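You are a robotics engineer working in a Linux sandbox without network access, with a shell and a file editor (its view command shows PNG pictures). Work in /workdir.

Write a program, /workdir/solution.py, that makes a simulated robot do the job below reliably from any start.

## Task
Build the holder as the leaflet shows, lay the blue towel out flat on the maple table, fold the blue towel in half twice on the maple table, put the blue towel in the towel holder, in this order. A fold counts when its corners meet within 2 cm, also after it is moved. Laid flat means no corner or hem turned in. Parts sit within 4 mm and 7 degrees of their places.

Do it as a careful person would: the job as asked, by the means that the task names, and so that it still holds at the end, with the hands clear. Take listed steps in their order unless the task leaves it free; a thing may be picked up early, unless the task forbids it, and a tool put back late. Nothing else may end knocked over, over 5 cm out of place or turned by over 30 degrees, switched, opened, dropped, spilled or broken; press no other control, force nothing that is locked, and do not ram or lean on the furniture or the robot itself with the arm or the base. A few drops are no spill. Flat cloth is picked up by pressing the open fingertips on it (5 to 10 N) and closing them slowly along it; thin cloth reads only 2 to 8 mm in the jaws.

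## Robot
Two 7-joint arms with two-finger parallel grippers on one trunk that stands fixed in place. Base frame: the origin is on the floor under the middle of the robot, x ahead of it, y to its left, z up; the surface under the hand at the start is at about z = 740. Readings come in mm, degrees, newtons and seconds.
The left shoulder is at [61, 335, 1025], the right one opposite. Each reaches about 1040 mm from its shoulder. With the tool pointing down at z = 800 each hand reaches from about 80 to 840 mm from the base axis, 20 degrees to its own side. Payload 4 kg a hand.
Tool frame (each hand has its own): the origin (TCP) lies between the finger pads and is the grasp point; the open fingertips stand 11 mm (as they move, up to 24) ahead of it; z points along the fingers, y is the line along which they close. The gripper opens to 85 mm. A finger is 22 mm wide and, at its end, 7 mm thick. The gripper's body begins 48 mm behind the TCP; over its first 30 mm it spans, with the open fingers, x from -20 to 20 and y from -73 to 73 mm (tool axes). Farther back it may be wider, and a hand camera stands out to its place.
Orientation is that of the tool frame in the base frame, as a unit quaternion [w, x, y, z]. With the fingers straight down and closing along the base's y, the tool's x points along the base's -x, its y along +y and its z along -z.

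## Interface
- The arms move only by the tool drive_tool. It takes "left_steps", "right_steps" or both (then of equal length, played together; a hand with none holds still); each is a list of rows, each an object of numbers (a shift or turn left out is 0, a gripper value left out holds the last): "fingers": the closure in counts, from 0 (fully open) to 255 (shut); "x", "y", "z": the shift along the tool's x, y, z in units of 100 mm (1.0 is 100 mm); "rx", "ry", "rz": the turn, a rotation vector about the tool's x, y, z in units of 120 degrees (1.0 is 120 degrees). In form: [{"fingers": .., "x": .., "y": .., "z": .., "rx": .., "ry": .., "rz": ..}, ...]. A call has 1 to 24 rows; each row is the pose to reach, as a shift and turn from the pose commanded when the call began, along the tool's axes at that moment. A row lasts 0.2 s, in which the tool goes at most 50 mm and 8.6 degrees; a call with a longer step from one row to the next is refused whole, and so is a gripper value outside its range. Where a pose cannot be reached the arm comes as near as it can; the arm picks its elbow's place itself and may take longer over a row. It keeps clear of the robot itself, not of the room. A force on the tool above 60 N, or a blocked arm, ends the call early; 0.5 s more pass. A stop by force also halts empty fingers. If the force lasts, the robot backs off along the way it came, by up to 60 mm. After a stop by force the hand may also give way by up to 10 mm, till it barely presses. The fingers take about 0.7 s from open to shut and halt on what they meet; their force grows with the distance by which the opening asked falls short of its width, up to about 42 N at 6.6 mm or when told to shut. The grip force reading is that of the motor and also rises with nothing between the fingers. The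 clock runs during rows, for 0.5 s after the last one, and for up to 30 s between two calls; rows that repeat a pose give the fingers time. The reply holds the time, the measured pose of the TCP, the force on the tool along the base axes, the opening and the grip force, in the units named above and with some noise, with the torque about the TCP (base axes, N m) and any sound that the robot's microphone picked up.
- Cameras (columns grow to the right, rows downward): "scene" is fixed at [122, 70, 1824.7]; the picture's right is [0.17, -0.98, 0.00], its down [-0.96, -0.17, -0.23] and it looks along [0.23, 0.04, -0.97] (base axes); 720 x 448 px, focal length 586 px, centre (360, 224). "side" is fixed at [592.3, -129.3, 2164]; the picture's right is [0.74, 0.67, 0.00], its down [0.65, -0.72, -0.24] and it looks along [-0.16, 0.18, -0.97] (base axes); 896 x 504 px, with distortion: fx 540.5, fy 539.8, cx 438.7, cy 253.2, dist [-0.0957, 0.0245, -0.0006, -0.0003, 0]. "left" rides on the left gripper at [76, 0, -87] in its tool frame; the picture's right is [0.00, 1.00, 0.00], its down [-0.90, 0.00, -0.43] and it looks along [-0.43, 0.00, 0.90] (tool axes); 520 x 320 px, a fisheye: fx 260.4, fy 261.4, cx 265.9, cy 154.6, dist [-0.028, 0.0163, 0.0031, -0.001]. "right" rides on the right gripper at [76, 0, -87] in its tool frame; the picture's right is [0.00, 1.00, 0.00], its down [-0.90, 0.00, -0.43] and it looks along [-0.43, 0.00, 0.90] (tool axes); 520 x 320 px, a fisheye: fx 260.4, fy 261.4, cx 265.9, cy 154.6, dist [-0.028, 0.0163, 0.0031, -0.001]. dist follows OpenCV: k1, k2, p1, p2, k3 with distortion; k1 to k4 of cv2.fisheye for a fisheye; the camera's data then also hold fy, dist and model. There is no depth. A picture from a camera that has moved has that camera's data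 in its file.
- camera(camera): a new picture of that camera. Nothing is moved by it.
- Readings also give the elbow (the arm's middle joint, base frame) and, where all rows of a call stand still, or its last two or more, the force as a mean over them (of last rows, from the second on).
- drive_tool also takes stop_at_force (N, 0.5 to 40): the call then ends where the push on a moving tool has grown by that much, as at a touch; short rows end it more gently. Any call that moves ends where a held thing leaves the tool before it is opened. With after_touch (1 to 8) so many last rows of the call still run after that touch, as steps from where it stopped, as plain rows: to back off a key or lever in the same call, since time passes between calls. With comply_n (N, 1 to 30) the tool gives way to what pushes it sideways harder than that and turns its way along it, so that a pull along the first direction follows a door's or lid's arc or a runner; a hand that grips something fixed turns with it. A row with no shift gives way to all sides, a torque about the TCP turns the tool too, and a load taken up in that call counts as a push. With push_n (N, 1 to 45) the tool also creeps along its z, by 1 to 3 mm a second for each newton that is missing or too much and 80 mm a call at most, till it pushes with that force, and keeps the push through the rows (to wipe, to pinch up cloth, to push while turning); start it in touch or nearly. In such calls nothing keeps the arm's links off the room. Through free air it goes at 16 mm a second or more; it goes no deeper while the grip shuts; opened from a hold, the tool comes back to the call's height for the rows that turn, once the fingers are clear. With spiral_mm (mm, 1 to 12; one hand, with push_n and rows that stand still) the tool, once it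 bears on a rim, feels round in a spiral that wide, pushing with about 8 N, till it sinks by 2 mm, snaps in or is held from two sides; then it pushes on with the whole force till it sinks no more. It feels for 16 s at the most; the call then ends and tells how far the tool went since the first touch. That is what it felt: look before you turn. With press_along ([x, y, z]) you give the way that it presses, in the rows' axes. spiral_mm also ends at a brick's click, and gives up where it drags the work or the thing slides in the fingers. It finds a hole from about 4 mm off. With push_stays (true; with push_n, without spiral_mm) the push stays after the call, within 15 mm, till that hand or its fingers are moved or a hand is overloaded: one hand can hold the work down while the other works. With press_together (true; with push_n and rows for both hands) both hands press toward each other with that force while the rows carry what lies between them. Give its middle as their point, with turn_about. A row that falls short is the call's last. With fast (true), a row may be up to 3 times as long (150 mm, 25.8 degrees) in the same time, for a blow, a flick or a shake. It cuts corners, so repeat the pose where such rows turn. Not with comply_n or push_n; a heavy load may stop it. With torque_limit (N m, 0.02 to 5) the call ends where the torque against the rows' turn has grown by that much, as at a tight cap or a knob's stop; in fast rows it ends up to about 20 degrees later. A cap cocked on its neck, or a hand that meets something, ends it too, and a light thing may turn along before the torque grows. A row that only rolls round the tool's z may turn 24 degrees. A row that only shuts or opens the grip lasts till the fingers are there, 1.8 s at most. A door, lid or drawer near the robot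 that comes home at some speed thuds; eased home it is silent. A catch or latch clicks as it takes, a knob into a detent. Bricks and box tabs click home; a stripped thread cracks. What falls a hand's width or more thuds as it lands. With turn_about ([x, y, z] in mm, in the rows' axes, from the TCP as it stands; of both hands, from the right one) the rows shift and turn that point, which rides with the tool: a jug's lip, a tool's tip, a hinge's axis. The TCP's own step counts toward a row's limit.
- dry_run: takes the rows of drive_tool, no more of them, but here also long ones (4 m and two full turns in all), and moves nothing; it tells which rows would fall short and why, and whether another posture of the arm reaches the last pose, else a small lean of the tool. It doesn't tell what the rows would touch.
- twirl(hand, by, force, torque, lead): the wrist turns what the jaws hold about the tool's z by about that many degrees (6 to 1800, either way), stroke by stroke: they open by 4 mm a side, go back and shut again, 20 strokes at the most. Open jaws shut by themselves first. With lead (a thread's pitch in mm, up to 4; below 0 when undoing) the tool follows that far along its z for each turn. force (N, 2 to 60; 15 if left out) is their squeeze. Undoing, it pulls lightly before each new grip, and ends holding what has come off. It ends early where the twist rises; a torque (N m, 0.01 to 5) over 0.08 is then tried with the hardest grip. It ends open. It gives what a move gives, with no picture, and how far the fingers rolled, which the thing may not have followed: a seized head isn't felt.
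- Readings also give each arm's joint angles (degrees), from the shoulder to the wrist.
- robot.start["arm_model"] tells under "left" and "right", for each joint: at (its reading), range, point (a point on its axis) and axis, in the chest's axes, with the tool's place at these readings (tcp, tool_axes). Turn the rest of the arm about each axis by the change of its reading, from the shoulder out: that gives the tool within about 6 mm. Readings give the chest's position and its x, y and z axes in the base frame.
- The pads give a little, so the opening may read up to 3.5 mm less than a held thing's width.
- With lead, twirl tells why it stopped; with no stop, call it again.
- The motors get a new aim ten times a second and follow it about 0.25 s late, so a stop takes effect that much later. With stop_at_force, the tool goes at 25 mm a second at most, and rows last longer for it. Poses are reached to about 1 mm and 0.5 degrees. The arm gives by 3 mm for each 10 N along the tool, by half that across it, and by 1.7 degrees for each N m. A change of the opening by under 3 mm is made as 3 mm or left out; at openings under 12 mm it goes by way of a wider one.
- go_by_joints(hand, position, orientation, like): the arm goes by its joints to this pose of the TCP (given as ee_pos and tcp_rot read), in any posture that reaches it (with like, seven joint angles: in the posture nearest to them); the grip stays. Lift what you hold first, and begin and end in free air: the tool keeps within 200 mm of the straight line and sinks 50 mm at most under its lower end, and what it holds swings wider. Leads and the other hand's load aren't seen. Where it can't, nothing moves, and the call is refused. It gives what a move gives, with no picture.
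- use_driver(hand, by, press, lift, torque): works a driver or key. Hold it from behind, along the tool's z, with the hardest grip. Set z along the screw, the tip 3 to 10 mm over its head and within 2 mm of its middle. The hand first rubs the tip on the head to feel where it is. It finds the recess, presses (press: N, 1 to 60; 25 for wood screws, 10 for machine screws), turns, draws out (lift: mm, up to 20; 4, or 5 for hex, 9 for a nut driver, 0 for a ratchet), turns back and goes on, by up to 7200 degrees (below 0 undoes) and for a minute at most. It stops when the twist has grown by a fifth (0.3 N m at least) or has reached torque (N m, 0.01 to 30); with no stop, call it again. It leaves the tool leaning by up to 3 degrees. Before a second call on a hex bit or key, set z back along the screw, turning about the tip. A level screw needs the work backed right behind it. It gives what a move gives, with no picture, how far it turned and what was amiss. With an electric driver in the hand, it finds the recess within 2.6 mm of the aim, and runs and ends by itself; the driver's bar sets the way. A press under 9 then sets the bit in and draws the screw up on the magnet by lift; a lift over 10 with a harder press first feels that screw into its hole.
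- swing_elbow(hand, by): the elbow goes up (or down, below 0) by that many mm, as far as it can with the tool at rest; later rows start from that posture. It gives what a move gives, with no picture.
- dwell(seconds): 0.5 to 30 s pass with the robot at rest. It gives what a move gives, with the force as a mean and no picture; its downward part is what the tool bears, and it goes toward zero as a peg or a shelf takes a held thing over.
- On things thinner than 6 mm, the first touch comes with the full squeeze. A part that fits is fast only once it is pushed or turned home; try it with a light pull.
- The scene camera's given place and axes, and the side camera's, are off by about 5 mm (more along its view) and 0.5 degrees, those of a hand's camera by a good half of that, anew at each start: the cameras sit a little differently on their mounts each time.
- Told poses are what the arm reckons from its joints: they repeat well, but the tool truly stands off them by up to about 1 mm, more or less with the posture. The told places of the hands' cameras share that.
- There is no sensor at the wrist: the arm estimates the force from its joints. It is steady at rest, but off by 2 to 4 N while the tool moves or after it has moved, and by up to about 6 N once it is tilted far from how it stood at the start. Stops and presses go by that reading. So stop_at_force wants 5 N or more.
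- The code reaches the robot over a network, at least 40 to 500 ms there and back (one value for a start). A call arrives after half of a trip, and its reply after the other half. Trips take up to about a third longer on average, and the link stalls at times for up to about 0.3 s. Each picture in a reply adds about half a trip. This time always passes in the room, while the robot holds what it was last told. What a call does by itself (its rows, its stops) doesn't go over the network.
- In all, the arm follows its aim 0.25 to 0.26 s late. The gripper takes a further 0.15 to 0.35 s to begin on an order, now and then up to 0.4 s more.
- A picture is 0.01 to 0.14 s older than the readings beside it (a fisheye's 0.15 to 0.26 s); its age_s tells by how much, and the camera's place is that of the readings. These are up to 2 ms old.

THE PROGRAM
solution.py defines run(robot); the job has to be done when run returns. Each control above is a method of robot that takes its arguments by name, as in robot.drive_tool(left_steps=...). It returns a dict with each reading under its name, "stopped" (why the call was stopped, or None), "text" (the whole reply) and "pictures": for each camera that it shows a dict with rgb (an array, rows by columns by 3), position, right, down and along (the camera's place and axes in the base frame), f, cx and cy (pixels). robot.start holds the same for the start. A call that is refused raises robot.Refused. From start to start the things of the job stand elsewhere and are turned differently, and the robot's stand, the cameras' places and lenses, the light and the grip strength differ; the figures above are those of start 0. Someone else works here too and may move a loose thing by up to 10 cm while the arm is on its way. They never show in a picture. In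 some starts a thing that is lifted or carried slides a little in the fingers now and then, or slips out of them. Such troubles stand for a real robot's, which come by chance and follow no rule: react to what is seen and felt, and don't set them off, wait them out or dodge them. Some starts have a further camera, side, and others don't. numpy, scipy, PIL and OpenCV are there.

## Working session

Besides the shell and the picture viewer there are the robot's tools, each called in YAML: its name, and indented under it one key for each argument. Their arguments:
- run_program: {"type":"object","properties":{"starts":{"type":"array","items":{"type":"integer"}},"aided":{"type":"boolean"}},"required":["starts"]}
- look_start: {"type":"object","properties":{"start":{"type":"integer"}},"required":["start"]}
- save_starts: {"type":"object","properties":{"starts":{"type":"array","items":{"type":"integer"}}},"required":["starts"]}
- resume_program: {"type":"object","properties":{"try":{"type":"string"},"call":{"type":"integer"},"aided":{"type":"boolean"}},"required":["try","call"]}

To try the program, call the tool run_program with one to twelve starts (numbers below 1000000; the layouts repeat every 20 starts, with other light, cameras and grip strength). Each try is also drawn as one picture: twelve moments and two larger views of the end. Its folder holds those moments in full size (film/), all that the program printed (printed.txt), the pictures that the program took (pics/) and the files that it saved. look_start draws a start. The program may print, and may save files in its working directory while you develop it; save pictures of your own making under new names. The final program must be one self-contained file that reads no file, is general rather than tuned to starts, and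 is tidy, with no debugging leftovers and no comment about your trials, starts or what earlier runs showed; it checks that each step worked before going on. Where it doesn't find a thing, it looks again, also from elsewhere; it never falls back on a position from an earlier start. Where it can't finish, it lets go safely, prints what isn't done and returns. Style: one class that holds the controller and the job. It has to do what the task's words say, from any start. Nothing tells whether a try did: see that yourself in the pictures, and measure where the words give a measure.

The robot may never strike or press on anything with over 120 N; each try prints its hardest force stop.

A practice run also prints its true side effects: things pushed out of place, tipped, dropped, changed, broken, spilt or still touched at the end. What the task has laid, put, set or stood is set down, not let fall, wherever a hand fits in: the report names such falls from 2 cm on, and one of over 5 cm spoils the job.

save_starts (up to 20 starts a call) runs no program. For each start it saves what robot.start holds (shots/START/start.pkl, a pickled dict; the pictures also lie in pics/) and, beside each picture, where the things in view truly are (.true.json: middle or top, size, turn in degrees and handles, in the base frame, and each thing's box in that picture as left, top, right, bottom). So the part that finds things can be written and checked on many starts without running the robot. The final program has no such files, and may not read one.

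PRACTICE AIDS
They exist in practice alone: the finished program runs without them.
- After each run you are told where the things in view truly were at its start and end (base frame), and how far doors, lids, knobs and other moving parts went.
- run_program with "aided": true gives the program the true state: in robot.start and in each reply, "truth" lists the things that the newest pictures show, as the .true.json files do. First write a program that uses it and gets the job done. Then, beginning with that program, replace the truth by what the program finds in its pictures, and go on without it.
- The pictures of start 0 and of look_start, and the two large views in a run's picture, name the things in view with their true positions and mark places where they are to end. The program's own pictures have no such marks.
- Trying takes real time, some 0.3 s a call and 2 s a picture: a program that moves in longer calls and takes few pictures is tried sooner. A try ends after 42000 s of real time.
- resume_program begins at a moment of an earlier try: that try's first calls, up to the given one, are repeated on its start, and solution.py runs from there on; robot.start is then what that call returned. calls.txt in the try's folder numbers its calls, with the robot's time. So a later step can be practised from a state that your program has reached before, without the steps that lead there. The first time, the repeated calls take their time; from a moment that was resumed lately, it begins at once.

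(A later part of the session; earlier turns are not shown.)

resume_program:
  try: "094_start514"
  call: 216
  aided: true

```text
start 514: the program ran to its end; ended at 562 s after 64 calls; force stops 0; side effects: none; picture: runs/095_start514/film.png
truly, at the start (base frame, mm): towel holder middle [355.0, -202.0, 749.0], turned -91.0 degrees; side slat middle [362.0, 506.0, 782.0], turned -94.0 degrees; side slat middle [359.0, 466.0, 782.0], turned -94.0 degrees; cross slat middle [356.0, 426.0, 786.0], turned -94.0 degrees; blue towel middle [382.0, 136.0, 761.0], its own corners [[458.0, 46.0, 741.0], [402.0, 133.0, 741.0], [352.0, 297.0, 741.0], [470.0, 141.0, 741.0]], 27% lying open; maple table top [585.0, 120.0, 740.0], turned -90.0 degrees; towel holder top [337.0, -202.0, 759.0], turned -91.0 degrees; slat board middle [359.0, 466.0, 754.0], turned -94.0 degrees; towel holder leaflet middle [688.0, 108.0, 873.0], turned -99.0 degrees; filter base middle [876.0, 539.0, 772.0], turned -85.0 degrees
truly, at the end (base frame, mm): towel holder middle [357.0, -202.0, 749.0], turned -90.0 degrees; side slat middle [357.0, -300.0, 777.0], turned -90.0 degrees; side slat middle [358.0, -104.0, 777.0], turned -90.0 degrees; cross slat middle [468.0, -203.0, 793.0], turned 0.0 degrees; blue towel middle [427.0, 190.0, 745.0], its own corners [[566.0, 11.0, 741.0], [293.0, 0.0, 741.0], [328.0, 388.0, 744.0], [507.0, 332.0, 741.0]], 86% lying open; maple table top [585.0, 120.0, 740.0], turned -90.0 degrees; towel holder top [339.0, -202.0, 759.0], turned -90.0 degrees; towel holder leaflet middle [688.0, 108.0, 873.0], turned -99.0 degrees; slat board middle [359.0, 470.0, 754.0], turned -94.0 degrees
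start #0 t442(1)  l: [ 455.8  252.  1054.6] F[0.6, -2.8, -2.2] w85.3 r: [ 355.4   29.4 1046.7] F[0.0, -0.7, -0.8] w85.0
SEE p2 stray 15 gaps [ 3.  5. 15.  3.] sides [268. 385. 272. 392.] mid [403. 157.] | open 1.0 top 748 L 374 394 S 266 256 D 478 450 [[534,-43,1],[268,-38,1],[271,356,4],[526,331,1]] #6 t446(11) 
corner [542.3 345.6] true [526. 331.] inward 21.8 gap 15.0 #7 t446(12) 
pressed #12 t459(34)  l: [531.1 335.4 741.3] F[-1.0, -1.1, 7.7] w0.0
rolled #13 t462(44)  l: [508.  312.2 741.5] F[-0.1, 2.0, 7.0] w0.0
after roll #15 t464(55) 
SEE p6 stray 17 gaps [ 3.  5. 17.  3.] sides [268. 385. 272. 392.] mid [403. 157.] | open 1.0 top 750 L 373 394 S 266 254 D 478 448 [[534,-43,1],[268,-38,1],[271,356,4],[524,330,1]] #20 t472(71) 
corner [541.4 345.8] true [524. 330.] inward 23.5 gap 17.3 #21 t472(72) 
scooped #28 t496(140)  l: [525.9 331.5 741.6] F[-0.4, 1.1, 0.6] w2.5
after scoop #32 t504(173) 
SEE p9 stray 13 gaps [ 3.  4. 13.  4.] sides [273. 379. 268. 391.] mid [410. 166.] | open 0.99 top 749 L 367 392 S 272 253 D 475 448 [[546,-29,1],[274,-28,1],[280,364,4],[532,338,1]] #37 t512(187) 
corner [545.9 353.1] true [532. 338.] inward 20.5 gap 12.9 #38 t512(189) 
pinched {'left': 1.4} #47 t536(257) 
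after shake #56 t553(336) 
SEE p14 stray 15 gaps [13. 10. 12. 15.] sides [296. 320. 231. 388.] mid [423. 175.] | open 0.86 top 777 L 326 390 S 273 188 D 446 395 [[566,11,1],[293,0,1],[328,388,4],[507,332,1]] #61 t561(350) 
corner [536.2 330.8] true [507. 332.] inward 21.0 gap 12.3 #62 t561(352)
```

```bash
cd /workdir; cp old/final_b.py solution.py
```

```text
(no output)
```

```bash
cd /workdir; diff old/final_a.py solution.py; grep -nE "truth|pickle|open\(|Spy|say\(" solution.py; python -c "import solution; print('imports', solution.run)"; timeout 100 python mock.py 0 2>&1 | tail -5; cmp solution.py old/final_b.py && echo final in place
```

```text
1358c1358
<         for attempt in range(40):
---
>         for attempt in range(120):
imports <function run at 0x7fc0f33353a0>
0 t 384 calls 188 pics 38
final in place
```

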